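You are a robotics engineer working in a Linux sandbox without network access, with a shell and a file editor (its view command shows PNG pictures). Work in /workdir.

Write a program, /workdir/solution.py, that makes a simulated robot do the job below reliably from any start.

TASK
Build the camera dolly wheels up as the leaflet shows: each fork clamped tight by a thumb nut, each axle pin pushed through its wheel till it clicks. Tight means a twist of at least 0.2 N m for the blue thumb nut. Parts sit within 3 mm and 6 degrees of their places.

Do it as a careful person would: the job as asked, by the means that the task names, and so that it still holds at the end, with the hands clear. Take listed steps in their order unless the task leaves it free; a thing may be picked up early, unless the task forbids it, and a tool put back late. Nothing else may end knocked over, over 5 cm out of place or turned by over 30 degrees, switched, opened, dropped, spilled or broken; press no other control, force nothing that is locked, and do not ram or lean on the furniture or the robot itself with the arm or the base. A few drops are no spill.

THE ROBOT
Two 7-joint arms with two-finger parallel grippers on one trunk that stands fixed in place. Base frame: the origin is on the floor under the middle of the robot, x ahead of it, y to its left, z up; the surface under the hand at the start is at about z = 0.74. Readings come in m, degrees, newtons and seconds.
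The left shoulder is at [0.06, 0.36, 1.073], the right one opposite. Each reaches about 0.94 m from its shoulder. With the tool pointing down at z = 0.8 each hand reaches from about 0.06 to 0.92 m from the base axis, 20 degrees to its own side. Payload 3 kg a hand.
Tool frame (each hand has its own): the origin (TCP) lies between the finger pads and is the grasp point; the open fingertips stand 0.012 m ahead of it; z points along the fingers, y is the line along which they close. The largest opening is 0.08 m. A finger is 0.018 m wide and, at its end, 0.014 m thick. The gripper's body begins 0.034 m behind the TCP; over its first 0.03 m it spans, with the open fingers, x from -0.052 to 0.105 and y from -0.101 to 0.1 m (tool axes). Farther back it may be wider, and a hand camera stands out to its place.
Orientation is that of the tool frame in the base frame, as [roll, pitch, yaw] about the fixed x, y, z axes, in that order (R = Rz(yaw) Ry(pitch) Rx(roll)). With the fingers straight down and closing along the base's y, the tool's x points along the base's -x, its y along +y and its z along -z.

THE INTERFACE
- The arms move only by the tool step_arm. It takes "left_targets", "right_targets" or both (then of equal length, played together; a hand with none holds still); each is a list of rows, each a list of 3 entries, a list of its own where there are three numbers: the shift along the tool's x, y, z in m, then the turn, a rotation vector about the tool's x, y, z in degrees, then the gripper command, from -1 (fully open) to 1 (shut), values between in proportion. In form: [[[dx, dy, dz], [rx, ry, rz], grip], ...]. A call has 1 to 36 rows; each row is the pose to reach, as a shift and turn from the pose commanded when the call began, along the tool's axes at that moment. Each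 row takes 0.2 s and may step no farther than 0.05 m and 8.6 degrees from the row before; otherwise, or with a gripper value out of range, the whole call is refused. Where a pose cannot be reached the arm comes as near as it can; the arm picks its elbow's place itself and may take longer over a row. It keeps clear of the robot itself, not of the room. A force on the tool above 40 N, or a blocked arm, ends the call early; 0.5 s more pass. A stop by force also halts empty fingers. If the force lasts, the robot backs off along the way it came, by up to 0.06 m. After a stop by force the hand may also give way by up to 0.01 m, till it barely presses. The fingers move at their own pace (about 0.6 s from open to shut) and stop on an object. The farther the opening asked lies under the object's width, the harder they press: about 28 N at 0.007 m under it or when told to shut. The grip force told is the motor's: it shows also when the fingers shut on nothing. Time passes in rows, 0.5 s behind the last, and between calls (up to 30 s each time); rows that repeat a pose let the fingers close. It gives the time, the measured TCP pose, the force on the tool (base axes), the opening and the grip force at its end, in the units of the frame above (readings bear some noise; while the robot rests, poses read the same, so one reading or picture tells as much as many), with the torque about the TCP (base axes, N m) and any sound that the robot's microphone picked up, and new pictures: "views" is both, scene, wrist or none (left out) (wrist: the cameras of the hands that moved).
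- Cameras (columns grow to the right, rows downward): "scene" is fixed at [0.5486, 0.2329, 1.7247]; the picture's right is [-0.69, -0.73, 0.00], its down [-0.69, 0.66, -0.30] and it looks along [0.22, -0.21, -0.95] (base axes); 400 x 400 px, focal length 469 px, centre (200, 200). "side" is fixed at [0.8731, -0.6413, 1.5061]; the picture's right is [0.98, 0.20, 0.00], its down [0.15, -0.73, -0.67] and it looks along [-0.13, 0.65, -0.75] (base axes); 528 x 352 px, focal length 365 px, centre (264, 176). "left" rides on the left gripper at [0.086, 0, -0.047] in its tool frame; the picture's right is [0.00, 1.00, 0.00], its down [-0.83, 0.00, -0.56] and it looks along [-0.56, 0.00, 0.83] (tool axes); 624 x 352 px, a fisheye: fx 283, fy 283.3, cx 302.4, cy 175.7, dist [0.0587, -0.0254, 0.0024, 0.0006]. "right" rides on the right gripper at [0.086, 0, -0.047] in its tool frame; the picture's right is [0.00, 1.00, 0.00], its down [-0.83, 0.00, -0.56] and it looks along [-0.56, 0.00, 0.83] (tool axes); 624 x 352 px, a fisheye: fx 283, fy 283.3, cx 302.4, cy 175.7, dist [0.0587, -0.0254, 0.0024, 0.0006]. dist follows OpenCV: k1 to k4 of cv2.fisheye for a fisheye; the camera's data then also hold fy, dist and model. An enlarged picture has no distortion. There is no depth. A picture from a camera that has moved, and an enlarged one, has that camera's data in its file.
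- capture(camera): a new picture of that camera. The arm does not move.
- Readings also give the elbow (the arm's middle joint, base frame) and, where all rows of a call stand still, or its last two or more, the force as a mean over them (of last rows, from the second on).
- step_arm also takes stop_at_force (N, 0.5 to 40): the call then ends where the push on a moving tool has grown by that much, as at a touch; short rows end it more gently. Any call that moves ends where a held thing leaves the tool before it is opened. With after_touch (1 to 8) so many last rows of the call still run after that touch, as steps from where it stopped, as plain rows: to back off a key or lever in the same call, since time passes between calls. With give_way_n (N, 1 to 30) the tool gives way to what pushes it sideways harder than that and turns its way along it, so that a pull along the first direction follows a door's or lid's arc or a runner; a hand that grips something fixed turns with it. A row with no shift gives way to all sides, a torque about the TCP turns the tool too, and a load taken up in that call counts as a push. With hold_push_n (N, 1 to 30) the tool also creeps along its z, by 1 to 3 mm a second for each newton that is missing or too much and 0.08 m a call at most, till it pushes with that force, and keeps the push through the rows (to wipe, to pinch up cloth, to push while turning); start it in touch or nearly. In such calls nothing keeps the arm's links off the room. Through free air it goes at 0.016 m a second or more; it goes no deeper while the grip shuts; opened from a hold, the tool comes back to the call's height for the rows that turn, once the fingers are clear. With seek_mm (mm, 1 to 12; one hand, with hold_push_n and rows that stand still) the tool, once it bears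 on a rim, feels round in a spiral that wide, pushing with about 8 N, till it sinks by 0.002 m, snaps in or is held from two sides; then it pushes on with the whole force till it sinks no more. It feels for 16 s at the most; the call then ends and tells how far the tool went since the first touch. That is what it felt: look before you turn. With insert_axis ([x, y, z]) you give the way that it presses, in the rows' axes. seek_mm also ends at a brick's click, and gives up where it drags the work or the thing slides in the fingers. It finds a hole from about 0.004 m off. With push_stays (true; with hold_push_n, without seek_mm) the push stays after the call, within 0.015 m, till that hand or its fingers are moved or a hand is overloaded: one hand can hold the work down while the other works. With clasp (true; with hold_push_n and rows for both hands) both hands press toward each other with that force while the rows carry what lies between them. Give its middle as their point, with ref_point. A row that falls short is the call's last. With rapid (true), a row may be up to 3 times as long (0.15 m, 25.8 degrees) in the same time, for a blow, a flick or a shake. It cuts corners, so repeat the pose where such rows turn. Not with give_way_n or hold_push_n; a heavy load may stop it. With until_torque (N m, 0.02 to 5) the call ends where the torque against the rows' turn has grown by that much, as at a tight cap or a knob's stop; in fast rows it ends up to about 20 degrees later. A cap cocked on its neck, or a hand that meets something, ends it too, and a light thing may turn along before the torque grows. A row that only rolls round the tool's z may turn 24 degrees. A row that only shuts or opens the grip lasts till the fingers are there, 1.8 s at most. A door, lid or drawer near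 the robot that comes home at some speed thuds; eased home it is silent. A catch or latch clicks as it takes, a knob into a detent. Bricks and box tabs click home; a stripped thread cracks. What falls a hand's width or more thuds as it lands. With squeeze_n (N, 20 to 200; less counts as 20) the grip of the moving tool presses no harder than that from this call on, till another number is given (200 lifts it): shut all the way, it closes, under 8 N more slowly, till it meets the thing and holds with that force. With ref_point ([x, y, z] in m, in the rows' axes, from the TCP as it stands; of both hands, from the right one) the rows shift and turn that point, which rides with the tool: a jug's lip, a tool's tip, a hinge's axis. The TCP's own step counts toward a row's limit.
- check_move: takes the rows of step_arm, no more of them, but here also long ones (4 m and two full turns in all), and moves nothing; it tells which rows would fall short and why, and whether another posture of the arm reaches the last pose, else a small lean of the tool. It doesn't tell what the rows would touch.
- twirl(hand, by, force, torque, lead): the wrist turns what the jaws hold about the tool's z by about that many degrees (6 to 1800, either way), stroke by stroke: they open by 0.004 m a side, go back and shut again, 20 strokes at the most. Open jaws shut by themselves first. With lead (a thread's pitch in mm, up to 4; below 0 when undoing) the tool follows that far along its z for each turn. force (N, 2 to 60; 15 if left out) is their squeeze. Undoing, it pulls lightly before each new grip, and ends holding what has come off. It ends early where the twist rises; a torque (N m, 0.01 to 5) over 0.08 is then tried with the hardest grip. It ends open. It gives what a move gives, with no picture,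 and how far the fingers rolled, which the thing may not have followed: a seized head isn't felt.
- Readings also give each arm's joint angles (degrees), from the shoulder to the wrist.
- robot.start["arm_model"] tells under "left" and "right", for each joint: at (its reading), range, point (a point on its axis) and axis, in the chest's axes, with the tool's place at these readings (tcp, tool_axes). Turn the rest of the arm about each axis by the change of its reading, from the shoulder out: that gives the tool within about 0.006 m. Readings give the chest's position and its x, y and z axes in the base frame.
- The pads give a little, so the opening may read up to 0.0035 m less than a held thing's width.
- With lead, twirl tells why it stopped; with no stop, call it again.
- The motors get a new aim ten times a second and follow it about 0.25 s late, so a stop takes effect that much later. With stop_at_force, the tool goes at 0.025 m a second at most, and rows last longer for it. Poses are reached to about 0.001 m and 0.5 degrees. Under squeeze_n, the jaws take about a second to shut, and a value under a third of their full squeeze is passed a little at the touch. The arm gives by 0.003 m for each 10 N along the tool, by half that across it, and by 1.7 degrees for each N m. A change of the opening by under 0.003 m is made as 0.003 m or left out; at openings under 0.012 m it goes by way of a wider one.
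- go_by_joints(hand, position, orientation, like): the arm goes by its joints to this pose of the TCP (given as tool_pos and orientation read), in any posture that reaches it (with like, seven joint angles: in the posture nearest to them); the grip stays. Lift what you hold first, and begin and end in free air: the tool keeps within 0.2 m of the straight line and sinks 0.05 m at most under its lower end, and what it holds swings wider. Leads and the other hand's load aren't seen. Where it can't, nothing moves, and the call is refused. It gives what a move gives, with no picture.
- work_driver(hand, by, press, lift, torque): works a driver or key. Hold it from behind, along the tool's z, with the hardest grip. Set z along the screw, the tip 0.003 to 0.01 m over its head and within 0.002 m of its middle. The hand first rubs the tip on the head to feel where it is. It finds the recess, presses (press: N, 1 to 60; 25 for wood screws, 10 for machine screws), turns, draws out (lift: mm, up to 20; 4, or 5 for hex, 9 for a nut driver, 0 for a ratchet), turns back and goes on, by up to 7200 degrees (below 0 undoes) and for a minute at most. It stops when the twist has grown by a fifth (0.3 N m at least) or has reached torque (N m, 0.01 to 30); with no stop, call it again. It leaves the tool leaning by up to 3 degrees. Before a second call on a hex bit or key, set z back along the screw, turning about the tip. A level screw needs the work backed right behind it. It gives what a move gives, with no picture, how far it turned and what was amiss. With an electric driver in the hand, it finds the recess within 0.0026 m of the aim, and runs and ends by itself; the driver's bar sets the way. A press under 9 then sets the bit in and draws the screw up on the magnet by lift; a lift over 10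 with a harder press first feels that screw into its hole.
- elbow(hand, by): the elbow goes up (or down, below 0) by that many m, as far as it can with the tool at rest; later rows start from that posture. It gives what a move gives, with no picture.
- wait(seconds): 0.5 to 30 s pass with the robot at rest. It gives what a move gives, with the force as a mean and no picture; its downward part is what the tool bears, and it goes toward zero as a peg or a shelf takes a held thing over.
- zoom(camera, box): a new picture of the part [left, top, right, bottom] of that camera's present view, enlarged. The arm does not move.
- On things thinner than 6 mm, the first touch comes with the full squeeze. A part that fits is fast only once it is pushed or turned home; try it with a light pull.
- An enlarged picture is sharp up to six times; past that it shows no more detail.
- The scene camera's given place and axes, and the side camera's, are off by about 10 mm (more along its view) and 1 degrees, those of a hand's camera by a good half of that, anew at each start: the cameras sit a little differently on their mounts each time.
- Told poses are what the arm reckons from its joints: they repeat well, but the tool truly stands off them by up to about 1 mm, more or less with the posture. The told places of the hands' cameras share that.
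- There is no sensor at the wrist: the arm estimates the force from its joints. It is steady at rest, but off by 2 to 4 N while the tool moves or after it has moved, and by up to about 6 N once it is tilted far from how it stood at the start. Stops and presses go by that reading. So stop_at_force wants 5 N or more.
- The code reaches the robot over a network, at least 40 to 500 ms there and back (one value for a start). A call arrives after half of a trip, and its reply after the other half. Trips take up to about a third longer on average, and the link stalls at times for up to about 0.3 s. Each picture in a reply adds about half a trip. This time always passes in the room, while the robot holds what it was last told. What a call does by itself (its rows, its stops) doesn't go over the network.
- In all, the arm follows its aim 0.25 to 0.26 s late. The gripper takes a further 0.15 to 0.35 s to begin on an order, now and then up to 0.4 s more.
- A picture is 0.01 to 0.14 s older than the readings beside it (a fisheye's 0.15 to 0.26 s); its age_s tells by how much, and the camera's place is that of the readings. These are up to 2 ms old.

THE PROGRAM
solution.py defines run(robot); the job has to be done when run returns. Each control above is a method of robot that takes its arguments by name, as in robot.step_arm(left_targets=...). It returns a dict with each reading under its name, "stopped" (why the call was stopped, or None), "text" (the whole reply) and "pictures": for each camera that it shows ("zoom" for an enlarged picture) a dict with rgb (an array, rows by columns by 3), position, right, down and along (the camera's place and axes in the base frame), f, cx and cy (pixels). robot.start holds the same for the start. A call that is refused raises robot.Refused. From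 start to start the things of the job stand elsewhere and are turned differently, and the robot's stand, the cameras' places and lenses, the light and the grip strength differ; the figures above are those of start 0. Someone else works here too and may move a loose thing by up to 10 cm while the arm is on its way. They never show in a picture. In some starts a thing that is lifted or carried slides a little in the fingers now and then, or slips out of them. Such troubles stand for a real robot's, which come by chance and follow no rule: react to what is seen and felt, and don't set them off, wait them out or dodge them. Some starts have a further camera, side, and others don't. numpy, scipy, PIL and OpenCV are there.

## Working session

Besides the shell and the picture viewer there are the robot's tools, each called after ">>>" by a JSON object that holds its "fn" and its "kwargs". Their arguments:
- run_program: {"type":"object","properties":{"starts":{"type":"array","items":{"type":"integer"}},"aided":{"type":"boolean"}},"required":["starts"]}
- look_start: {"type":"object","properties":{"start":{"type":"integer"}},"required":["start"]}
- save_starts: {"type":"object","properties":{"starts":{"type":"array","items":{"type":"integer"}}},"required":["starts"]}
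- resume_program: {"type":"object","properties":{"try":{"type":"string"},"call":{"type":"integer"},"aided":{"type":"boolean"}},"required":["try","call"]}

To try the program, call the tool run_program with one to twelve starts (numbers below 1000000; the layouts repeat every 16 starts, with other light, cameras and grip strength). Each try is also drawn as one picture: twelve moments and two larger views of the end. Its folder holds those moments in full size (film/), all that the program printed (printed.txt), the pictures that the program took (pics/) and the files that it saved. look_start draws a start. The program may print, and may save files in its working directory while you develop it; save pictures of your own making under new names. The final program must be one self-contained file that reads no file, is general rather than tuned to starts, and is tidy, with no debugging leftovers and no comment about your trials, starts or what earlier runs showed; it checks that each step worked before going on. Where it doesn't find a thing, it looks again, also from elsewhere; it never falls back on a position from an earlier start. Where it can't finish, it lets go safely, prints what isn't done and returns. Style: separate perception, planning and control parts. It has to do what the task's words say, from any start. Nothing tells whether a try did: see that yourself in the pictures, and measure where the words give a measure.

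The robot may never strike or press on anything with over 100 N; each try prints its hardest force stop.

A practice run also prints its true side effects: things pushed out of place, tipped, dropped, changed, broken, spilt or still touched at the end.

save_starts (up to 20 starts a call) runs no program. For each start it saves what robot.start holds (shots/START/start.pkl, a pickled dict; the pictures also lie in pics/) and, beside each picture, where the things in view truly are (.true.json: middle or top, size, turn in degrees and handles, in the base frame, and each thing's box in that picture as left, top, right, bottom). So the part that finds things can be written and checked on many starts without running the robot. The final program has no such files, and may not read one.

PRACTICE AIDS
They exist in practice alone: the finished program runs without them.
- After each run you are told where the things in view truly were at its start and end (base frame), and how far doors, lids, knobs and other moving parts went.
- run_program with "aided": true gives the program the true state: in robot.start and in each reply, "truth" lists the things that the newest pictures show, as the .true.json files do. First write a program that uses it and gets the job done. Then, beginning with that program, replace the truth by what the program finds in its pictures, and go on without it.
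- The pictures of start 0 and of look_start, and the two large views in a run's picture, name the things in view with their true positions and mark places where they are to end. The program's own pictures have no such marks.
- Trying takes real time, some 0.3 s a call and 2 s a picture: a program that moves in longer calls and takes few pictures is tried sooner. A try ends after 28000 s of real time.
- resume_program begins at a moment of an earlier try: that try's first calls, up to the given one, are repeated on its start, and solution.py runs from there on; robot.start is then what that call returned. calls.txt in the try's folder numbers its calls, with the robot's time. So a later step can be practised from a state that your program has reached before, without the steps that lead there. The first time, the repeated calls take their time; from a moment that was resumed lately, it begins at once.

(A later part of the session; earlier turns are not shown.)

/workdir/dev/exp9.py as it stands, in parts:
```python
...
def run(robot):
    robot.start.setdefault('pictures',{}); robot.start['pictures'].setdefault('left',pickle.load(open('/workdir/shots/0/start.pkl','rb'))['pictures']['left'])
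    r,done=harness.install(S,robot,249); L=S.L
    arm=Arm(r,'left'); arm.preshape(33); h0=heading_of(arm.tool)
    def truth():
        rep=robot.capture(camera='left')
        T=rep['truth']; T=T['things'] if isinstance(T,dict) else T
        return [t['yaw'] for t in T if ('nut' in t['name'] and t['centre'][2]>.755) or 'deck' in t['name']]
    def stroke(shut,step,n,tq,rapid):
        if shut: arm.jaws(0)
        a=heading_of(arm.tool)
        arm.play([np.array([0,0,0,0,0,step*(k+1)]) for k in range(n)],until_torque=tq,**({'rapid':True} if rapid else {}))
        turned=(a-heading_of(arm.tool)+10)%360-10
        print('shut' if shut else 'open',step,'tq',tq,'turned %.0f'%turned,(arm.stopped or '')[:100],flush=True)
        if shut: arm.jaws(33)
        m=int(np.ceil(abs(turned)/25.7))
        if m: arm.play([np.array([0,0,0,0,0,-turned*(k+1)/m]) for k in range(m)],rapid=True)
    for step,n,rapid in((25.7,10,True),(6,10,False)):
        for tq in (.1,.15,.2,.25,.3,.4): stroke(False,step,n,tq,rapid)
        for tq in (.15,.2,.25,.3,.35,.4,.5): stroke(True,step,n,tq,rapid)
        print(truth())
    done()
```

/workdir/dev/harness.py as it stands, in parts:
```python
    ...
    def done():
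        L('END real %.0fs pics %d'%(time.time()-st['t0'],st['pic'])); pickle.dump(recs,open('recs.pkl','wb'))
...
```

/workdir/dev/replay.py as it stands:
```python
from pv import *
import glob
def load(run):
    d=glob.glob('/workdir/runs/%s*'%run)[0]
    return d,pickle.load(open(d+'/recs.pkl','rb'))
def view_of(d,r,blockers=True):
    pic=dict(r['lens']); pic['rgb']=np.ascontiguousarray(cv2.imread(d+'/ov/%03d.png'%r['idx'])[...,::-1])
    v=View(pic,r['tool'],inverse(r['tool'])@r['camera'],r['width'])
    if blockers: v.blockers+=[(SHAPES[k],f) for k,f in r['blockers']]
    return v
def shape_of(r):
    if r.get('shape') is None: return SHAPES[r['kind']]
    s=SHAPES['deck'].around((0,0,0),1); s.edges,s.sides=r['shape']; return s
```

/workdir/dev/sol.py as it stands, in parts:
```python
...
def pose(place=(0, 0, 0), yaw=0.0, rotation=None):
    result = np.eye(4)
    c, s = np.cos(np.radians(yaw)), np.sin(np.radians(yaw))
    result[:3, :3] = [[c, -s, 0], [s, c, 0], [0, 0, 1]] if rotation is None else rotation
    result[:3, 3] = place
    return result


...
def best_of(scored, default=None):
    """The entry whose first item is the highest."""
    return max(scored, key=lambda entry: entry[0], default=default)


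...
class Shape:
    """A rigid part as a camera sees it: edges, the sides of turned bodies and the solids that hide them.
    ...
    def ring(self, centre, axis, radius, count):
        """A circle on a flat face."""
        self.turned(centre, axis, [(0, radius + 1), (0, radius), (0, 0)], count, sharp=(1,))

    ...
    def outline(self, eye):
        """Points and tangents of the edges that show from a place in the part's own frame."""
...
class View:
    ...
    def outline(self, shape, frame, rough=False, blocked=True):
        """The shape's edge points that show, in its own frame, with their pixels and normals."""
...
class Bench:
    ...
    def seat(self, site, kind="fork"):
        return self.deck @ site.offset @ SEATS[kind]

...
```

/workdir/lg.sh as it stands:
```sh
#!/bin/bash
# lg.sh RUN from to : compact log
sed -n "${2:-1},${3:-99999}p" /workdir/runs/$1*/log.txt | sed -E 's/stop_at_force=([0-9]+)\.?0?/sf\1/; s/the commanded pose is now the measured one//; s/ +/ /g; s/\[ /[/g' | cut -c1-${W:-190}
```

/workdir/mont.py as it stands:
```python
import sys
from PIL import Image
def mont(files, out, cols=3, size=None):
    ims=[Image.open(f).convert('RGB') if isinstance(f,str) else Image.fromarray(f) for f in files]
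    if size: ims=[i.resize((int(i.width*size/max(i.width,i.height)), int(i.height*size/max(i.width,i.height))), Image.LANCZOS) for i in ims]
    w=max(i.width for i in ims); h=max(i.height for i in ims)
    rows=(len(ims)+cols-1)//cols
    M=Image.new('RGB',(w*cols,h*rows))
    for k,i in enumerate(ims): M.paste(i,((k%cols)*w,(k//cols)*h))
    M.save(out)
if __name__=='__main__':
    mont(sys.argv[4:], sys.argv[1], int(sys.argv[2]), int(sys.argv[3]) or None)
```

>>> {"fn": "resume_program", "kwargs": {"try": "028_start34", "call": 249, "aided": true}}

```text
start 34: the program ran to its end; ended at 687 s after 82 calls; force stops 0; side effects: none; picture: runs/031_start34/film.png
truly, at the start (base frame, m): dolly deck middle [0.782, -0.02, 0.75], turned -89.0 degrees; wheel fork middle [0.604, 0.043, 0.761], turned 98.0 degrees; dolly wheel middle [0.864, 0.267, 0.771], turned 172.0 degrees; wheel fork middle [0.618, 0.153, 0.761], turned 85.0 degrees; dolly wheel middle [0.856, 0.218, 0.771], turned 172.0 degrees; wheel fork middle [0.646, -0.065, 0.761], turned -78.0 degrees; dolly wheel middle [0.922, -0.283, 0.771], turned 177.0 degrees; wheel fork middle [0.645, -0.219, 0.761], turned -82.0 degrees; dolly wheel middle [0.921, -0.333, 0.771], turned 177.0 degrees; blue thumb nut middle [0.606, 0.244, 0.748], turned -93.0 degrees; axle pin middle [0.752, 0.263, 0.756], turned -160.0 degrees; blue thumb nut middle [0.676, 0.159, 0.748], turned -80.0 degrees; axle pin middle [0.794, 0.256, 0.756], turned -160.0 degrees; blue thumb nut middle [0.68, -0.345, 0.748], turned -91.0 degrees; axle pin middle [0.811, -0.308, 0.756], turned -153.0 degrees; blue thumb nut middle [0.606, -0.303, 0.748], turned -119.0 degrees
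truly, at the end (base frame, m): dolly deck middle [0.684, -0.025, 0.75], turned -76.0 degrees; wheel fork middle [0.607, 0.036, 0.769], turned -76.0 degrees; dolly wheel middle [0.864, 0.267, 0.771], turned 172.0 degrees; wheel fork middle [0.723, 0.065, 0.769], turned 105.0 degrees; dolly wheel middle [0.856, 0.218, 0.771], turned 172.0 degrees; wheel fork middle [0.645, -0.115, 0.769], turned -75.0 degrees; dolly wheel middle [0.922, -0.283, 0.771], turned 177.0 degrees; wheel fork middle [0.761, -0.086, 0.769], turned -75.0 degrees; dolly wheel middle [0.921, -0.333, 0.771], turned 177.0 degrees; blue thumb nut middle [0.614, 0.009, 0.761], turned -94.0 degrees; axle pin middle [0.752, 0.263, 0.756], turned -160.0 degrees; blue thumb nut middle [0.676, 0.159, 0.748], turned -80.0 degrees; axle pin middle [0.794, 0.256, 0.756], turned -160.0 degrees; blue thumb nut middle [0.68, -0.345, 0.748], turned -91.0 degrees; axle pin middle [0.811, -0.308, 0.756], turned -153.0 degrees; blue thumb nut middle [0.606, -0.303, 0.748], turned -119.0 degrees
open 25.7 tq 0.1 turned 2 stopped in row 2 (left hand): the torque grew by the amount asked; the commanded pose is now the mea
open 25.7 tq 0.15 turned 257 
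open 25.7 tq 0.2 turned 258 
open 25.7 tq 0.25 turned 258 
open 25.7 tq 0.3 turned 258 
open 25.7 tq 0.4 turned 258 
shut 25.7 tq 0.15 turned 18 stopped in row 2 (left hand): the torque grew by the amount asked; the commanded pose is now the mea
shut 25.7 tq 0.2 turned 18 stopped in row 2 (left hand): the torque grew by the amount asked; the commanded pose is now the mea
shut 25.7 tq 0.25 turned 19 stopped in row 3 (left hand): the torque grew by the amount asked; the commanded pose is now the mea
shut 25.7 tq 0.3 turned 257 
shut 25.7 tq 0.35 turned 257 
shut 25.7 tq 0.4 turned 257 
shut 25.7 tq 0.5 turned 257 
[-76.0, -92.0]
open 6 tq 0.1 turned 61 
open 6 tq 0.15 turned 61 
open 6 tq 0.2 turned 61 
open 6 tq 0.25 turned 60 
open 6 tq 0.3 turned 60 
open 6 tq 0.4 turned 60 
shut 6 tq 0.15 turned 0 stopped in row 2 (left hand): the torque grew by the amount asked; the commanded pose is now the mea
shut 6 tq 0.2 turned 2 stopped in row 2 (left hand): the torque grew by the amount asked; the commanded pose is now the mea
shut 6 tq 0.25 turned 60 
shut 6 tq 0.3 turned 60 
shut 6 tq 0.35 turned 60 
shut 6 tq 0.4 turned 60 
shut 6 tq 0.5 turned 60 
[-76.0, -94.0]
```

```bash
cd /workdir && python - <<'EOF'
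s=open('dev/exp9.py').read()
s=s[:s.index('    for step,n,rapid')]
s=s.replace("        print('shut' if shut else 'open',step,'tq',tq,'turned %.0f'%turned,(arm.stopped or '')[:100],flush=True)\n","        hit=bool(arm.stopped); res='%.3f:%s'%(tq,'%.0f'%turned if hit else '-')\n")
s+='''        return hit,res
    for step,n,rapid in((2,8,False),(6,8,False),(12,8,False),(23,8,False),(25.7,10,True)):
        for shut,lo,hi in((False,.02,.18),(True,.16,.32)):
            out=[]
            for _ in range(4):
                mid=(lo+hi)/2; hit,res=stroke(shut,step,n,mid,rapid); out.append(res)
                lo,hi=(mid,hi) if hit else (lo,mid)
            print(step,'shut' if shut else 'open','%.3f'%((lo+hi)/2),out,flush=True)
    print(truth())
    done()
'''
open('dev/exp9.py','w').write(s)
EOF
```

```text
(no output)
```

>>> {"fn": "resume_program", "kwargs": {"try": "028_start34", "call": 249, "aided": true}}

```text
start 34: the program ran to its end; ended at 735 s after 121 calls; force stops 0; side effects: none; picture: runs/032_start34/film.png
truly, at the start (base frame, m): dolly deck middle [0.782, -0.02, 0.75], turned -89.0 degrees; wheel fork middle [0.604, 0.043, 0.761], turned 98.0 degrees; dolly wheel middle [0.864, 0.267, 0.771], turned 172.0 degrees; wheel fork middle [0.618, 0.153, 0.761], turned 85.0 degrees; dolly wheel middle [0.856, 0.218, 0.771], turned 172.0 degrees; wheel fork middle [0.646, -0.065, 0.761], turned -78.0 degrees; dolly wheel middle [0.922, -0.283, 0.771], turned 177.0 degrees; wheel fork middle [0.645, -0.219, 0.761], turned -82.0 degrees; dolly wheel middle [0.921, -0.333, 0.771], turned 177.0 degrees; blue thumb nut middle [0.606, 0.244, 0.748], turned -93.0 degrees; axle pin middle [0.752, 0.263, 0.756], turned -160.0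 degrees; blue thumb nut middle [0.676, 0.159, 0.748], turned -80.0 degrees; axle pin middle [0.794, 0.256, 0.756], turned -160.0 degrees; blue thumb nut middle [0.68, -0.345, 0.748], turned -91.0 degrees; axle pin middle [0.811, -0.308, 0.756], turned -153.0 degrees; blue thumb nut middle [0.606, -0.303, 0.748], turned -119.0 degrees
truly, at the end (base frame, m): dolly deck middle [0.681, -0.02, 0.75], turned -75.0 degrees; wheel fork middle [0.602, 0.04, 0.769], turned -75.0 degrees; dolly wheel middle [0.864, 0.267, 0.771], turned 172.0 degrees; wheel fork middle [0.719, 0.071, 0.769], turned 106.0 degrees; dolly wheel middle [0.856, 0.218, 0.771], turned 172.0 degrees; wheel fork middle [0.643, -0.111, 0.769], turned -74.0 degrees; dolly wheel middle [0.922, -0.283, 0.771], turned 177.0 degrees; wheel fork middle [0.759, -0.08, 0.769], turned -74.0 degrees; dolly wheel middle [0.921, -0.333, 0.771], turned 177.0 degrees; blue thumb nut middle [0.61, 0.013, 0.761], turned -93.0 degrees; axle pin middle [0.752, 0.263, 0.756], turned -160.0 degrees; blue thumb nut middle [0.676, 0.159, 0.748], turned -80.0 degrees; axle pin middle [0.794, 0.256, 0.756], turned -160.0 degrees; blue thumb nut middle [0.68, -0.345, 0.748], turned -91.0 degrees; axle pin middle [0.811, -0.308, 0.756], turned -153.0 degrees; blue thumb nut middle [0.606, -0.303, 0.748], turned -119.0 degrees
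2 open 0.095 ['0.100:-', '0.060:3', '0.080:3', '0.090:1']
2 shut 0.215 ['0.240:-', '0.200:11', '0.220:-', '0.210:7']
6 open 0.085 ['0.100:-', '0.060:13', '0.080:48', '0.090:-']
6 shut 0.265 ['0.240:34', '0.280:-', '0.260:17', '0.270:-']
12 open 0.145 ['0.100:17', '0.140:26', '0.160:-', '0.150:-']
12 shut 0.275 ['0.240:13', '0.280:-', '0.260:26', '0.270:18']
23 open 0.045 ['0.100:-', '0.060:-', '0.040:6', '0.050:-']
23 shut 0.275 ['0.240:20', '0.280:-', '0.260:21', '0.270:43']
25.7 open 0.045 ['0.100:-', '0.060:-', '0.040:0', '0.050:-']
25.7 shut 0.265 ['0.240:44', '0.280:-', '0.260:227', '0.270:-']
[-75.0, -93.0]
```

```bash
cd /workdir && grep -hE "along_its_way p[0-9]+ fork|pin_has_entered (True|False)" runs/028_start33/log.txt runs/028_start34/log.txt runs/028_start37/log.txt runs/028_start38/log.txt| sed -E 's/ +/ /g' | cut -c1-100 | grep -B1 pin_has | grep -v '^--' | paste - - ; grep -E "along_its_way p[0-9]+ fork" runs/028_start34/log.txt | head -3;  a=$(grep -n "== place_pin" runs/028_start34/log.txt | head -1 | cut -d: -f1); W=150 ./lg.sh 028_start34 $a $((a+20))
```

```text
1646.5 #697 along_its_way p66 fork 0.32 [ 0.2 -0.1 0. 0.1 -0. -0.2]	1646.5 #697 -> pin_has_entered False
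1658.6 #705 along_its_way p69 fork 0.43 [-0.1 -0. 0. 0. 0. -0.1]	1658.6 #705 -> pin_has_entered True
1709.0 #731 along_its_way p75 fork 0.45 [ 0.2 0. -0. -0.1 0. 0.1]	1709.0 #731 -> pin_has_entered True
1798.3 #771 along_its_way p83 fork 0.57 [ 0.7 0.1 0. -0.1 -0. 0.1]	1798.3 #771 -> pin_has_entered True
1849.5 #797 along_its_way p89 fork 0.64 [ 0. 0. 0. -0.1 0. 0.1]	1849.5 #797 -> pin_has_entered True
1593.1 #725 along_its_way p93 fork 0.00 [-0.1 0. -0. -0.1 0.1 0.1]	1593.1 #725 -> pin_has_entered False
1602.7 #733 along_its_way p96 fork 0.00 [ 1. -0.2 0. 0.2 -0.2 -0.4]	1602.7 #733 -> pin_has_entered False
1657.7 #766 along_its_way p104 fork 0.00 [ 0.3 -0. 0. 0.3 -0.2 0.1]	1657.7 #766 -> pin_has_entered False
1667.0 #774 along_its_way p107 fork 0.00 [ 0.6 -0.1 0.1 0.4 -0.2 -0.1]	1667.0 #774 -> pin_has_entered False
1763.7 #825 along_its_way p118 fork 0.96 [-2.9 0.1 0. -0.1 -0.1 0.3]	1763.7 #825 -> pin_has_entered True
1807.6 #851 along_its_way p124 fork 0.64 [-0.1 -0. 0. -0. -0. -0.1]	1807.6 #851 -> pin_has_entered True
1121.5 #555 along_its_way p66 fork 0.59 [ 1. 0.2 -0. -0.4 0. 0.3]	1121.5 #555 -> pin_has_entered True
1174.3 #583 along_its_way p72 fork 0.64 [ 1.6 0.1 0.1 0.1 -0.4 0.3]	1174.3 #583 -> pin_has_entered True
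1311.1 #642 along_its_way p92 fork 0.53 [-0.5 0.1 -0. -0.4 0.1 -0.1]	1311.1 #642 -> pin_has_entered True
1363.8 #670 along_its_way p98 fork 0.73 [ 0.2 -0. -0. 0.2 0. 0.2]	1363.8 #670 -> pin_has_entered True
1394.0 #667 along_its_way p77 fork 0.67 [ 1.2 0. 0.1 0.4 -0.3 0.2]	1394.0 #667 -> pin_has_entered True
1441.5 #693 along_its_way p83 fork 0.52 [ 0.8 -0. 0. 0.4 -0.1 0.1]	1441.5 #693 -> pin_has_entered True
1525.8 #733 along_its_way p91 fork 0.39 [-0.1 -0.1 0. 0.1 0.1 -0.1]	1525.8 #733 -> pin_has_entered True
1578.2 #760 along_its_way p97 fork 0.40 [-0.3 0.1 0. 0. -0. 0.3]	1578.2 #760 -> pin_has_entered True
1590.7 #723 along_its_way p92 fork 0.00 [-0.8  0.1  0.  -0.1 -0.   0.2]
1593.1 #725 along_its_way p93 fork 0.00 [-0.1  0.  -0.  -0.1  0.1  0.1]
1600.3 #731 along_its_way p95 fork 0.00 [ 0.4 -0.  -0.  -0.   0.  -0. ]
1583.7 #718 == place_pin right near right
1583.7 #718 == bring right near right
1587.1 #719 r 14 [622.7 -138.7 833.5] hd106/0 F [-0.5 0.6 -2. ] Tz 0.03 w14.8/24 j7 -71.2 
1587.1 #720 held_pose p91 pin 0.83 [-0. -0.3 -0.3 -0. 0.2 0.3] at [620. -130.4 827.4] -73.7 col1
1587.1 #720 relocate p91 fork 0.69 [-3.8 -3.9 0.1 -0. -0. 2.4] at [606.5 -93.9 748.1] -71.6 
1589.8 #721 r 7 [646.6 -212.1 786.1] hd108/0 F [-1.2 -0.3 0.6] Tz -0.14 w14.8/24 j7 -78.7 
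1590.7 #722 r 2 [643.4 -205.1 786.2] hd108/1 F [-1.5 -1.4 -0.4] Tz -0.33 w14.8/25 j7 -78.0 
1590.7 #723 along_its_way p92 fork 0.00 [-0.8 0.1 0. -0.1 -0. 0.2]
1590.7 #723 MISSTEST 0.0
1593.1 #724 r 8 sf15 [637.2 -185.5 785.7] hd108/0 F [-0.2 -8.5 1.9] Tz -0.09 w14.8/24 j7 -76.0 
1593.1 #724 == pin_has_entered right near right
1593.1 #725 along_its_way p93 fork 0.00 [-0.1 0. -0. -0.1 0.1 0.1]
1593.1 #725 -> pin_has_entered False
1595.1 #726 r 6 [645.5 -209.5 831.2] hd108/0 F [-0.5 -0.9 0.9] Tz -0.16 w14.8/24 j7 -80.2 
1595.1 #726 == bring right near right
1596.6 #727 r 5 [619.7 -134.4 833.7] hd108/0 F [-0.4 -2.5 0.1] Tz 0.15 w14.8/24 j7 -72.4 
1596.6 #728 held_pose p94 pin 0.84 [-0. -0.1 0. 0. -0.2 0.3] at [616.5 -126.3 827.6] -71.0 col1
1596.6 #728 relocate p94 fork 0.78 [-3.5 2.6 0.1 0. -0. -1.5] at [607.8 -89.7 748.1] -73.1 
1599.3 #729 r 7 [645. -209.4 786.3] hd106/0 F [-1.8 -0.8 0.1] Tz 0.05 w14.8/23 j7 -77.0 
1600.3 #730 r 2 [642.5 -201.8 786.4] hd106/0 F [-1.1 -0.2 0.7] Tz -0.17 w14.8/24 j7 -76.5 
1600.3 #731 along_its_way p95 fork 0.00 [0.4 -0. -0. -0. 0. -0. ]
```

```bash
cd /workdir && python mont.py m1.png 3 480 runs/028_start34/ov/092.jpg runs/028_start34/ov/093.jpg runs/028_start34/ov/104.jpg runs/028_start33/ov/065.jpg runs/028_start33/ov/066.jpg runs/028_start34/ov/118.jpg; grep mount runs/028_start34/log.txt | grep -v == | cut -c1-100;  a=$(grep -n "== place_pin" runs/028_start34/log.txt | head -1 | cut -d: -f1); W=150 ./lg.sh 028_start34 $((a+21)) $((a+60))
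```

```text
  16.6 #8 mount [-0.0, -0.8, 1.17, -0.39, 0.23, 0.16] 0.03
  22.6 #11 mount [-2.21, -0.23, 1.81, -0.46, 0.2, 0.2] 0.04
  26.2 #13 mount [-1.14, -0.06, 1.86, -0.38, -0.21, 0.66] 0.06
  43.7 #19 mount [-0.0, -0.7, 1.04, -0.4, 0.25, 0.17] 0.03
  50.1 #22 mount [-1.97, 0.09, 1.58, -0.34, 0.16, 0.16] 0.05
  53.6 #24 mount [0.08, 1.75, 1.58, 0.39, -0.66, 1.05] 0.24
  70.8 #30 mount [-0.0, -0.82, 1.2, -0.45, 0.23, 0.16] 0.03
  77.2 #33 mount [-2.23, -0.49, 1.64, -0.51, 0.17, 0.18] 0.04
  80.8 #35 mount [-1.65, 0.39, 1.57, -0.14, -0.05, 0.5] 0.13
  97.1 #41 mount [-0.0, -0.43, 0.63, 0.07, 0.15, 0.1] 0.01
 101.0 #43 mount [-3.33, 1.58, 1.99, -0.03, 0.48, -0.12] 0.07
 105.0 #45 mount [-0.96, 0.45, 1.59, -0.2, -0.3, 0.88] 0.11
 108.2 #47 mount [-0.96, -0.08, 1.81, -0.34, -0.31, 0.92] 0.29
 112.0 #49 mount [-0.87, -0.19, 1.9, -0.39, -0.35, 0.93] 0.27
 128.9 #56 mount [-0.02, -6.75, 10.06, 0.07, -0.29, -0.19] 0.08
 133.0 #58 mount [7.74, -3.97, 11.72, 0.2, -0.72, 0.23] 0.09
 137.1 #60 mount [6.04, -4.15, 10.96, 0.32, -0.2, -0.9] 0.13
 140.3 #62 mount [6.43, -4.08, 11.15, 0.35, -0.32, -1.35] 0.21
 144.2 #64 mount [6.05, -4.42, 11.22, 0.16, -0.14, -1.3] 0.39
1600.3 #731 MISSTEST 0.0
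1602.7 #732 r 8 sf15 [635.3 -179.8 785.9] hd106/0 F [-1.8 -5. 3.1] Tz 0.05 w14.8/24 j7 -73.7 
1602.7 #732 == pin_has_entered right near right
1602.7 #733 along_its_way p96 fork 0.00 [1. -0.2 0. 0.2 -0.2 -0.4]
1602.7 #733 -> pin_has_entered False
1604.9 #734 r 7 [644.1 -208.3 831.1] hd106/0 F [-2. -0.7 0.4] Tz -0.02 w14.8/24 j7 -78.5 
1604.9 #734 == bring right near right
1606.4 #735 r 5 [621.3 -130.5 833.6] hd106/0 F [-1.1 -1.5 1. ] Tz 0.02 w14.8/24 j7 -70.5 
1606.4 #736 held_pose p97 pin 0.84 [0. 0. 0.1 -0. 1.1 0.3] at [618.4 -122.2 827.6] -72.7 col1
1606.4 #736 relocate p97 fork 0.84 [0.3 0.2 0.1 0. -0. 0.2] at [608.1 -90. 748.1] -72.9 
1608.7 #737 r 7 [645. -209.4 786.3] hd106/1 F [0.2 1. 0. ] Tz -0.07 w14.8/24 j7 -75.8 
1609.7 #738 r 2 [643.4 -202.4 786.5] hd106/1 F [-1. 0. 1.] Tz -0.09 w14.8/24 j7 -74.7 
1609.7 #739 along_its_way p98 fork 0.00 [0.4 -0.1 -0. 0.1 0.1 -0.1]
1609.7 #739 MISSTEST 0.0
1612.1 #740 r 8 sf15 [635.6 -179.6 786. ] hd106/1 F [-2.6 -3.8 1.4] Tz -0.05 w14.8/24 j7 -72.4 
1613.6 #741 r 2 [635.5 -179.6 786. ] hd106/1 F [-1.2 -0.2 0.4] Tz -0.15 w24.7/0 j7 -72.3 
1615.0 #742 r 4 [635.5 -177.6 826.1] hd106/1 F [-0.9 -0.8 1.3] Tz -0.15 w24.7/0 j7 -73.9 
1615.0 #742 == finish_pin right near right
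1618.3 #743 r 14 [633.3 -118.4 843.2] hd-163/0 F [-0.7 1. 1.2] Tz -0.17 w24.7/0 j7 -152.1 
1618.3 #744 relocate p99 fork 0.76 [-0. 1.3 -0.1 0. -0. -0.4] at [609.3 -89.6 747.9] -73.3 
1618.3 #744 along_its_way p99 pin 0.90 [15.6 0.3 -0.6 0. 0.3 0.1]
1618.3 #744 == squeeze_pin right near right 15.6
1621.1 #745 r 2 [632.8 -119.6 843.2] hd-163/0 F [-0.2 0.9 1.1] Tz -0.13 w80.2/0 j7 -152.1 
1622.2 #746 r 3 [629.9 -158.5 820.3] hd-163/0 F [1.3 -0.7 1.1] Tz 0.02 w80.2/0 j7 -154.0 
1624.4 #747 r 8 sf8 [630.4 -158.2 796.2] hd-163/0 F [-1. -1.2 2.4] Tz -0.14 w80.2/0 j7 -152.4 
1631.5 #748 r 9 [629.5 -154.7 796.6] hd-163/1 F [0.6 -7.8 2.5] Tz -0.01 w47.1/24 j7 -151.8 heard: snap
1632.5 #749 r 2 [629.5 -154.6 796.6] hd-163/0 F [0.8 -7.5 2.3] Tz -0.04 w47.1/24 j7 -151.8 
1634.2 #750 r 2 [629.4 -154.7 796.6] hd-163/1 F [-1.5 -0.4 1.5] Tz -0.04 w57.4/0 j7 -151.8 
1635.6 #751 r 4 [627.8 -150.3 836.5] hd-163/0 F [-1.9 -1.1 0.6] Tz -0.22 w57.4/0 j7 -153.7 
1636.5 #752 r 2 [633.6 -118.9 842.7] hd-164/0 F [-0.7 -0.1 1.4] Tz -0.1 w57.4/0 j7 -151.8 
1636.5 #753 relocate p100 fork 0.64 [3.9 -1.3 0. 0. 0. 1.1] at [609.2 -93.8 748. ] -72.3 
1636.5 #753 along_its_way p100 pin 0.90 [-0.1 -0.3 0.1 0. 0. 0.1]
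1636.5 #753 ==== advance [3, 4, 3, 3] deck [651.1 -27.9] 107.7
1636.5 #753 == mount right pin [853.4 -316.9 755.5] far right
1641.7 #754 r 16 [848.3 -325.2 824.8] hd90/5 F [-2.1 -0.8 0.7] Tz -0.13 w28.1/0 j7 -80.2 
1641.7 #755 relocate p101 pin 0.93 [1.7 -0.1 0. 0. -0. -0. ] at [853.2 -318.6 755.5] -90.9 col1
1643.2 #756 r 3 [850.1 -327.3 790.2] hd89/5 F [-1.3 -1.4 1.7] Tz -0.15 w28.1/0 j7 -80.0 
1645.6 #757 r 9 sf8 [852.2 -327.8 762.9] hd89/5 F [-0.6 -0.1 2.9] Tz -0.17 w28.5/0 j7 -80.3 
1647.0 #758 r 2 [852.4 -327.8 763. ] hd89/5 F [-0.3 0.2 2.9] Tz -0.2 w14.8/24 j7 -80.3 
1648.3 #759 r 4 [852.4 -327.8 794.2] hd89/5 F [-0.2 0.1 2. ] Tz -0.26 w14.8/24 j7 -80.2 
```

View /workdir/m1.png

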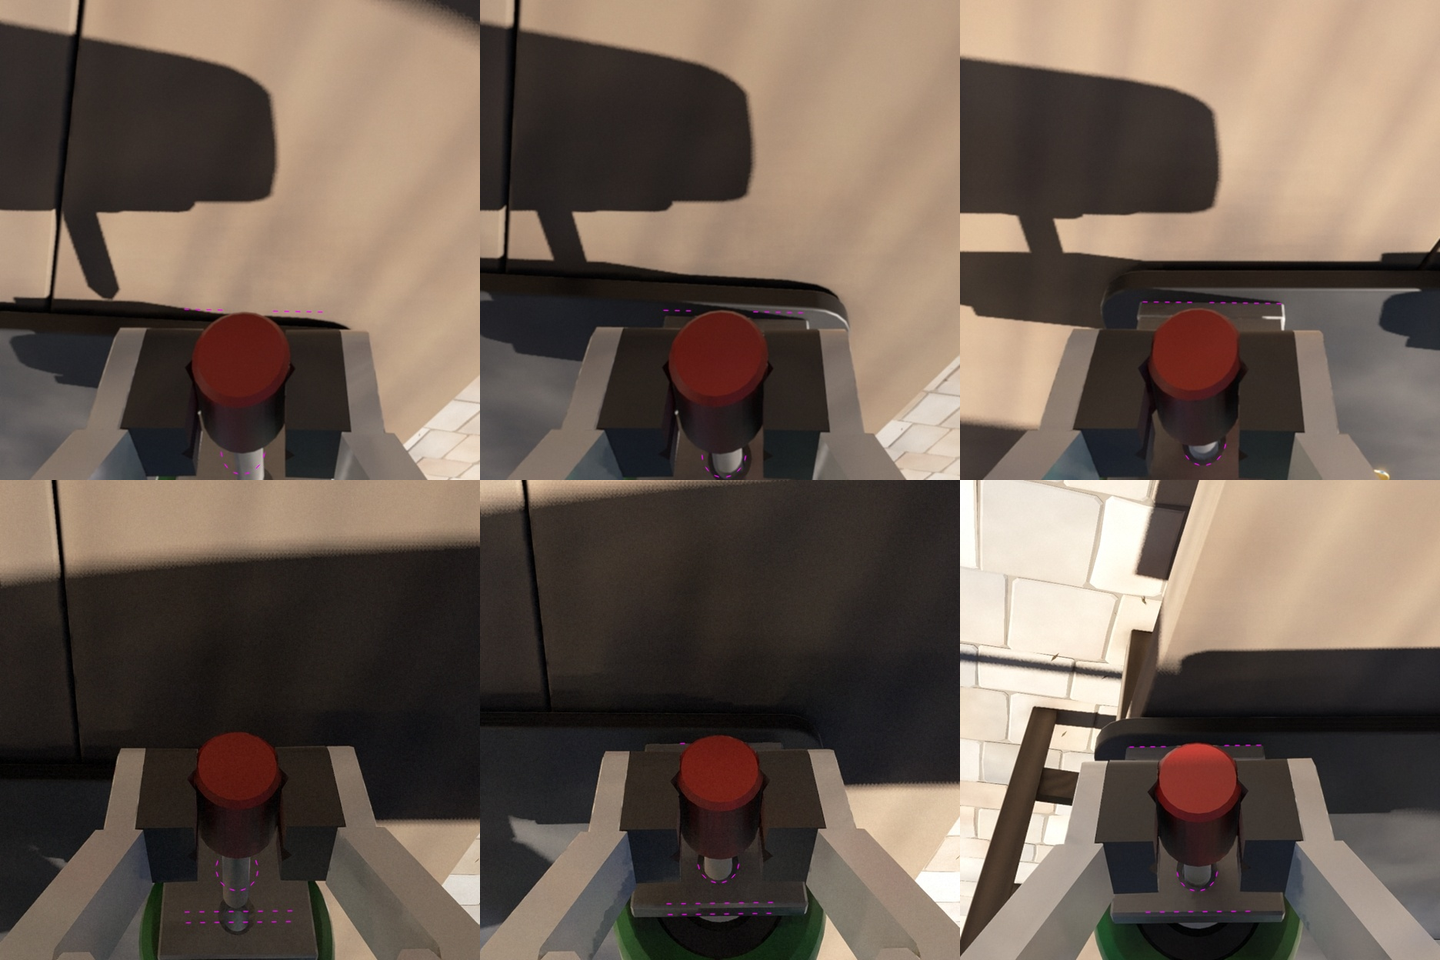

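```bash
cd /workdir/dev && cat > t_pd.py <<'EOF'
from replay import *
hole=Shape(1.0); hole.ring((WALLS[-1],0,AXLE_Z),X,4.5,60)
both=Shape(1.0); both.ring((WALLS[-1],0,AXLE_Z),X,4.5,60); both.edges=np.vstack([both.edges,SHAPES['fork'].edges]); both.boxes=SHAPES['fork'].boxes
for run in ('028_start33','028_start34','028_start37','028_start38'):
    d,recs=load(run)
    rs=[r for r in recs if r['name']=='along_its_way' and r['kind']=='fork']
    log=open(d+'/log.txt').read().split('\n')
    for r in rs:
        i=[k for k,l in enumerate(log) if 'along_its_way p%d '%r['idx'] in l][0]
        miss='MISSTEST' in log[i+1]
        v=view_of(d,r); seat=r['args'][0]
        out=[]
        for sh in (hole,both):
            s,f=best_of(fit(v,sh,seat@pose(-w*X),np.r_[5.7,.7,.7,1,1,1],(1.5,1.2,.8,.6,.6)) for w in (0,2))
            out.append('%.2f (%d)'%(s,len(v.outline(sh,f)[0])))
        print(run[-2:],r['idx'],'MISS' if miss else 'in  ','%.2f'%r['result'][0],*out)
EOF
python t_pd.py | sort -k3,3 -s; cd ..; W=150 ./lg.sh 028_start34 1 60
```

```text
33 65 MISS 0.04 0.02 (38) 0.03 (62)
33 68 MISS 0.03 0.02 (36) 0.02 (55)
33 74 MISS 0.05 0.02 (42) 0.02 (62)
33 82 MISS 0.08 0.01 (32) 0.04 (54)
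33 88 MISS 0.11 0.04 (37) 0.06 (59)
34 92 MISS 0.00 0.08 (25) 0.10 (41)
34 95 MISS 0.00 0.05 (25) 0.08 (39)
34 98 MISS 0.00 0.05 (25) 0.07 (37)
34 103 MISS 0.00 0.05 (20) 0.25 (41)
34 106 MISS 0.00 0.04 (24) 0.19 (44)
34 109 MISS 0.00 0.04 (22) 0.20 (41)
34 117 MISS 0.10 0.05 (32) 0.06 (60)
34 123 MISS 0.09 0.03 (32) 0.05 (60)
37 65 MISS 0.07 0.04 (27) 0.04 (53)
37 71 MISS 0.08 0.03 (33) 0.05 (53)
37 91 MISS 0.06 0.08 (28) 0.06 (47)
37 97 MISS 0.04 0.01 (34) 0.04 (60)
38 76 MISS 0.06 0.03 (29) 0.12 (51)
38 82 MISS 0.01 0.02 (23) 0.04 (42)
38 90 MISS 0.03 0.17 (39) 0.17 (55)
38 96 MISS 0.01 0.01 (30) 0.01 (52)
33 66 in   0.32 0.52 (29) 0.31 (54)
33 69 in   0.43 0.45 (33) 0.45 (55)
33 75 in   0.45 0.36 (33) 0.40 (55)
33 83 in   0.57 0.46 (36) 0.43 (62)
33 89 in   0.64 0.87 (33) 0.71 (62)
34 93 in   0.00 0.45 (24) 0.42 (34)
34 96 in   0.00 0.96 (24) 0.97 (42)
34 104 in   0.00 0.94 (26) 0.95 (42)
34 107 in   0.00 0.93 (24) 0.95 (41)
34 118 in   0.96 0.65 (24) 0.47 (50)
34 124 in   0.64 0.85 (30) 0.75 (59)
37 66 in   0.59 0.24 (28) 0.63 (51)
37 72 in   0.64 0.86 (27) 0.77 (57)
37 92 in   0.53 0.51 (23) 0.40 (58)
37 98 in   0.73 0.90 (29) 0.81 (59)
38 77 in   0.67 0.85 (22) 0.55 (50)
38 83 in   0.52 0.50 (28) 0.42 (58)
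38 91 in   0.39 0.52 (32) 0.47 (54)
38 97 in   0.40 0.29 (39) 0.28 (61)
 0.0 #0 == survey
 2.9 #1 r 8 [519.9 -399.7 960.3] hd-0/0 F [-0.7 -0.9 0.5] Tz -0.06 w80.2/0 j7 -4.4 
 4.7 #2 l 6 [519.2 400.7 959.9] hd0/0 F [-1.1 -0.8 0.7] Tz 0.14 w80.2/0 j7 -4.7 
 4.7 #2 == calibrated_overview left
 4.7 #2 == overview left 0
 6.8 #3 l 8 [700. 268.9 991.9] hd0/14 F [-1.4 1.5 -0.1] Tz 0.03 w80.2/0 j7 7.6 
 9.6 #5 l 9 [699.5 20.1 991.8] hd-0/14 F [-1.4 0.5 0.7] Tz 0.06 w80.2/0 j7 27.3 
 9.6 #6 detect p2 fork 6.9s 0.82[645.8 -63.7 756.4]/-76/t0 0.81[601.6 43.9 757.1]/99/t0 0.77[613.6 152.8 758.1]/86/t0
 9.6 #6 == calibrate left [639.2 -36.5 741.3]
 16.6 #7 l 7 [648.1 -64.1 833.8] hd-0/0 F [-1. -0.8 2.3] Tz 0.12 w80.2/0 j7 38.2 
 16.6 #8 relocate p3 fork 0.93 [-0.4 -1.1 -0.6 -0.2 -0.1 -0.4] at [638. -36.3 740.8] -77.1 
 16.6 #8 mount [-0.0, -0.8, 1.17, -0.39, 0.23, 0.16] 0.03
 21.5 #9 l 20 [644.9 -62.4 832.8] hd-163/0 F [-1.8 0.6 1.5] Tz 0.03 w80.2/0 j7 -111.2 
 22.6 #10 l 3 [645. -62.1 832.6] hd-180/0 F [-0.5 0.3 1.5] Tz 0.08 w80.2/0 j7 -126.6 
 22.6 #11 relocate p4 fork 0.96 [4.9 0.9 0.2 0. -0.1 -0. ] at [641. -40.2 740.2] -77.1 
 22.6 #11 mount [-2.21, -0.23, 1.81, -0.46, 0.2, 0.2] 0.04
 26.2 #12 l 12 [652.2 -37.8 846. ] hd-100/10 F [0.4 -0.9 1.9] Tz -0.03 w80.2/0 j7 -61.3 
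 26.2 #13 relocate p5 fork 0.92 [0.2 0.1 -0.1 -0. -0.4 0.2] at [640. -38. 739.9] -76.9 
 26.2 #13 mount [-1.14, -0.06, 1.86, -0.38, -0.21, 0.66] 0.06
 26.2 #13 -> calibrate False
 26.2 #13 == overview left 1
 29.9 #14 l 14 [664.3 381.3 986.2] hd-60/8 F [0. -1.1 0.9] Tz -0.08 w80.2/0 j7 -53.4 
 32.5 #16 l 9 [665.6 131.5 985.9] hd-60/8 F [-0.9 1.4 1.5] Tz -0.02 w80.2/0 j7 -30.3 
 32.5 #17 detect p7 fork 8.5s 0.81[649.5 -62.3 757. ]/-76/t0 0.78[605.7 45. 757.8]/98/t0 0.76[617.7 154. 758.6]/86/t0
 32.5 #17 == calibrate left [643. -35.1 742.1]
 43.7 #18 l 10 [650.6 -62.3 832.7] hd0/0 F [-0.6 0.3 2.8] Tz 0.03 w80.2/0 j7 41.1 
 43.7 #19 relocate p8 fork 0.93 [-0.2 -5. -1.5 -0.4 -0.3 -0.6] at [638.1 -36. 740.6] -77.1 
 43.7 #19 mount [-0.0, -0.7, 1.04, -0.4, 0.25, 0.17] 0.03
 48.9 #20 l 20 [645.1 -61.4 832.7] hd-164/0 F [-0.2 1.2 1.7] Tz 0.14 w80.2/0 j7 -109.1 
 50.1 #21 l 3 [645.3 -60.9 832.8] hd-180/0 F [-1.2 0.4 1.1] Tz 0.1 w80.2/0 j7 -124.6 
 50.1 #22 relocate p9 fork 0.96 [4.7 0.6 0.2 -0. -0.2 0.3] at [640.7 -39.7 740.2] -76.8 
 50.1 #22 mount [-1.97, 0.09, 1.58, -0.34, 0.16, 0.16] 0.05
 53.6 #23 l 12 [652.2 -37.9 845.2] hd-100/10 F [-1.1 0.4 1. ] Tz -0.06 w80.2/0 j7 -57.8 
 53.6 #24 relocate p10 fork 0.93 [0.6 0.2 0.9 -0. -0.2 0. ] at [640.1 -38. 740.9] -77.0 
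 53.6 #24 mount [0.08, 1.75, 1.58, 0.39, -0.66, 1.05] 0.24
 53.6 #24 -> calibrate False
 53.6 #24 == overview left 2
 58.5 #25 l 20 [721.3 180.7 983.3] hd35/5 F [-1.7 0.8 1.8] Tz 0.08 w80.2/0 j7 49.1 
 61.2 #27 l 9 [721.5 -68.5 981.6] hd35/5 F [-0.3 1. 1. ] Tz 0.09 w80.2/0 j7 67.8 
 61.2 #28 detect p12 fork 7.7s 0.75[643.1 -66.3 757. ]/-76/t0 0.25[854.5 211.5 752.6]/-7/t0 0.20[667.7 -120. 745.1]/96/t0
 61.2 #28 == calibrate left [636.8 -39. 741.9]
 70.8 #29 l 6 [644.5 -66. 834.1] hd-0/0 F [-1.9 -0.1 1.6] Tz 0.14 w80.2/0 j7 42.2 
 70.8 #30 relocate p13 fork 0.93 [-2.7 1.9 -1.3 -0.6 -0. 0.1] at [638. -36. 740.7] -76.9 
 70.8 #30 mount [-0.0, -0.82, 1.2, -0.45, 0.23, 0.16] 0.03
 76.0 #31 l 20 [644.8 -62.4 832.7] hd-163/0 F [-1. -0.8 2.4] Tz 0.09 w80.2/0 j7 -108.1 
 77.2 #32 l 3 [644.9 -62.4 832.4] hd-180/0 F [-1.2 0.5 -0.2] Tz -0.04 w80.2/0 j7 -123.4 
 77.2 #33 relocate p14 fork 0.96 [5. 0.3 0.2 -0.1 -0.2 -0.1] at [640.5 -40.1 740.2] -76.9 
 77.2 #33 mount [-2.23, -0.49, 1.64, -0.51, 0.17, 0.18] 0.04
 80.8 #34 l 12 [652.3 -38.2 845.2] hd-100/10 F [-1.1 -1. 1.3] Tz 0.15 w80.2/0 j7 -56.7 
 80.8 #35 relocate p15 fork 0.92 [0.5 -0.2 0. -0.1 -0.4 -0. ] at [639.7 -38.3 740. ] -77.0 
 80.8 #35 mount [-1.65, 0.39, 1.57, -0.14, -0.05, 0.5] 0.13
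 80.8 #35 -> calibrate False
 80.8 #35 == overview left 3
 84.8 #36 l 16 [699.9 269.9 992.1] hd0/14 F [-1.6 0.9 1.1] Tz 0.18 w80.2/0 j7 10.5 
 88.1 #38 l 9 [699.3 19.9 992. ] hd-0/14 F [-2.6 1. -0.4] Tz -0.15 w80.2/0 j7 30.1 
 88.1 #39 detect p17 fork 12.6s 0.83[645.5 -63.2 756.8]/-76/t0 0.81[601.3 44.2 756.7]/99/t0 0.78[613.1 153.1 758.5]/86/t0
 88.1 #39 == calibrate left [605.8 16.6 741.8]
 97.1 #40 l 7 [603.2 44.5 832.8] hd0/0 F [-0.9 0. 3.2] Tz 0.1 w80.2/0 j7 38.8 
 97.1 #41 relocate p18 fork 0.84 [0.8 -1. -0.9 0.1 0. -0.2] at [606.7 17.5 741. ] 99.0 
 97.1 #41 mount [-0.0, -0.43, 0.63, 0.07, 0.15, 0.1] 0.01
```

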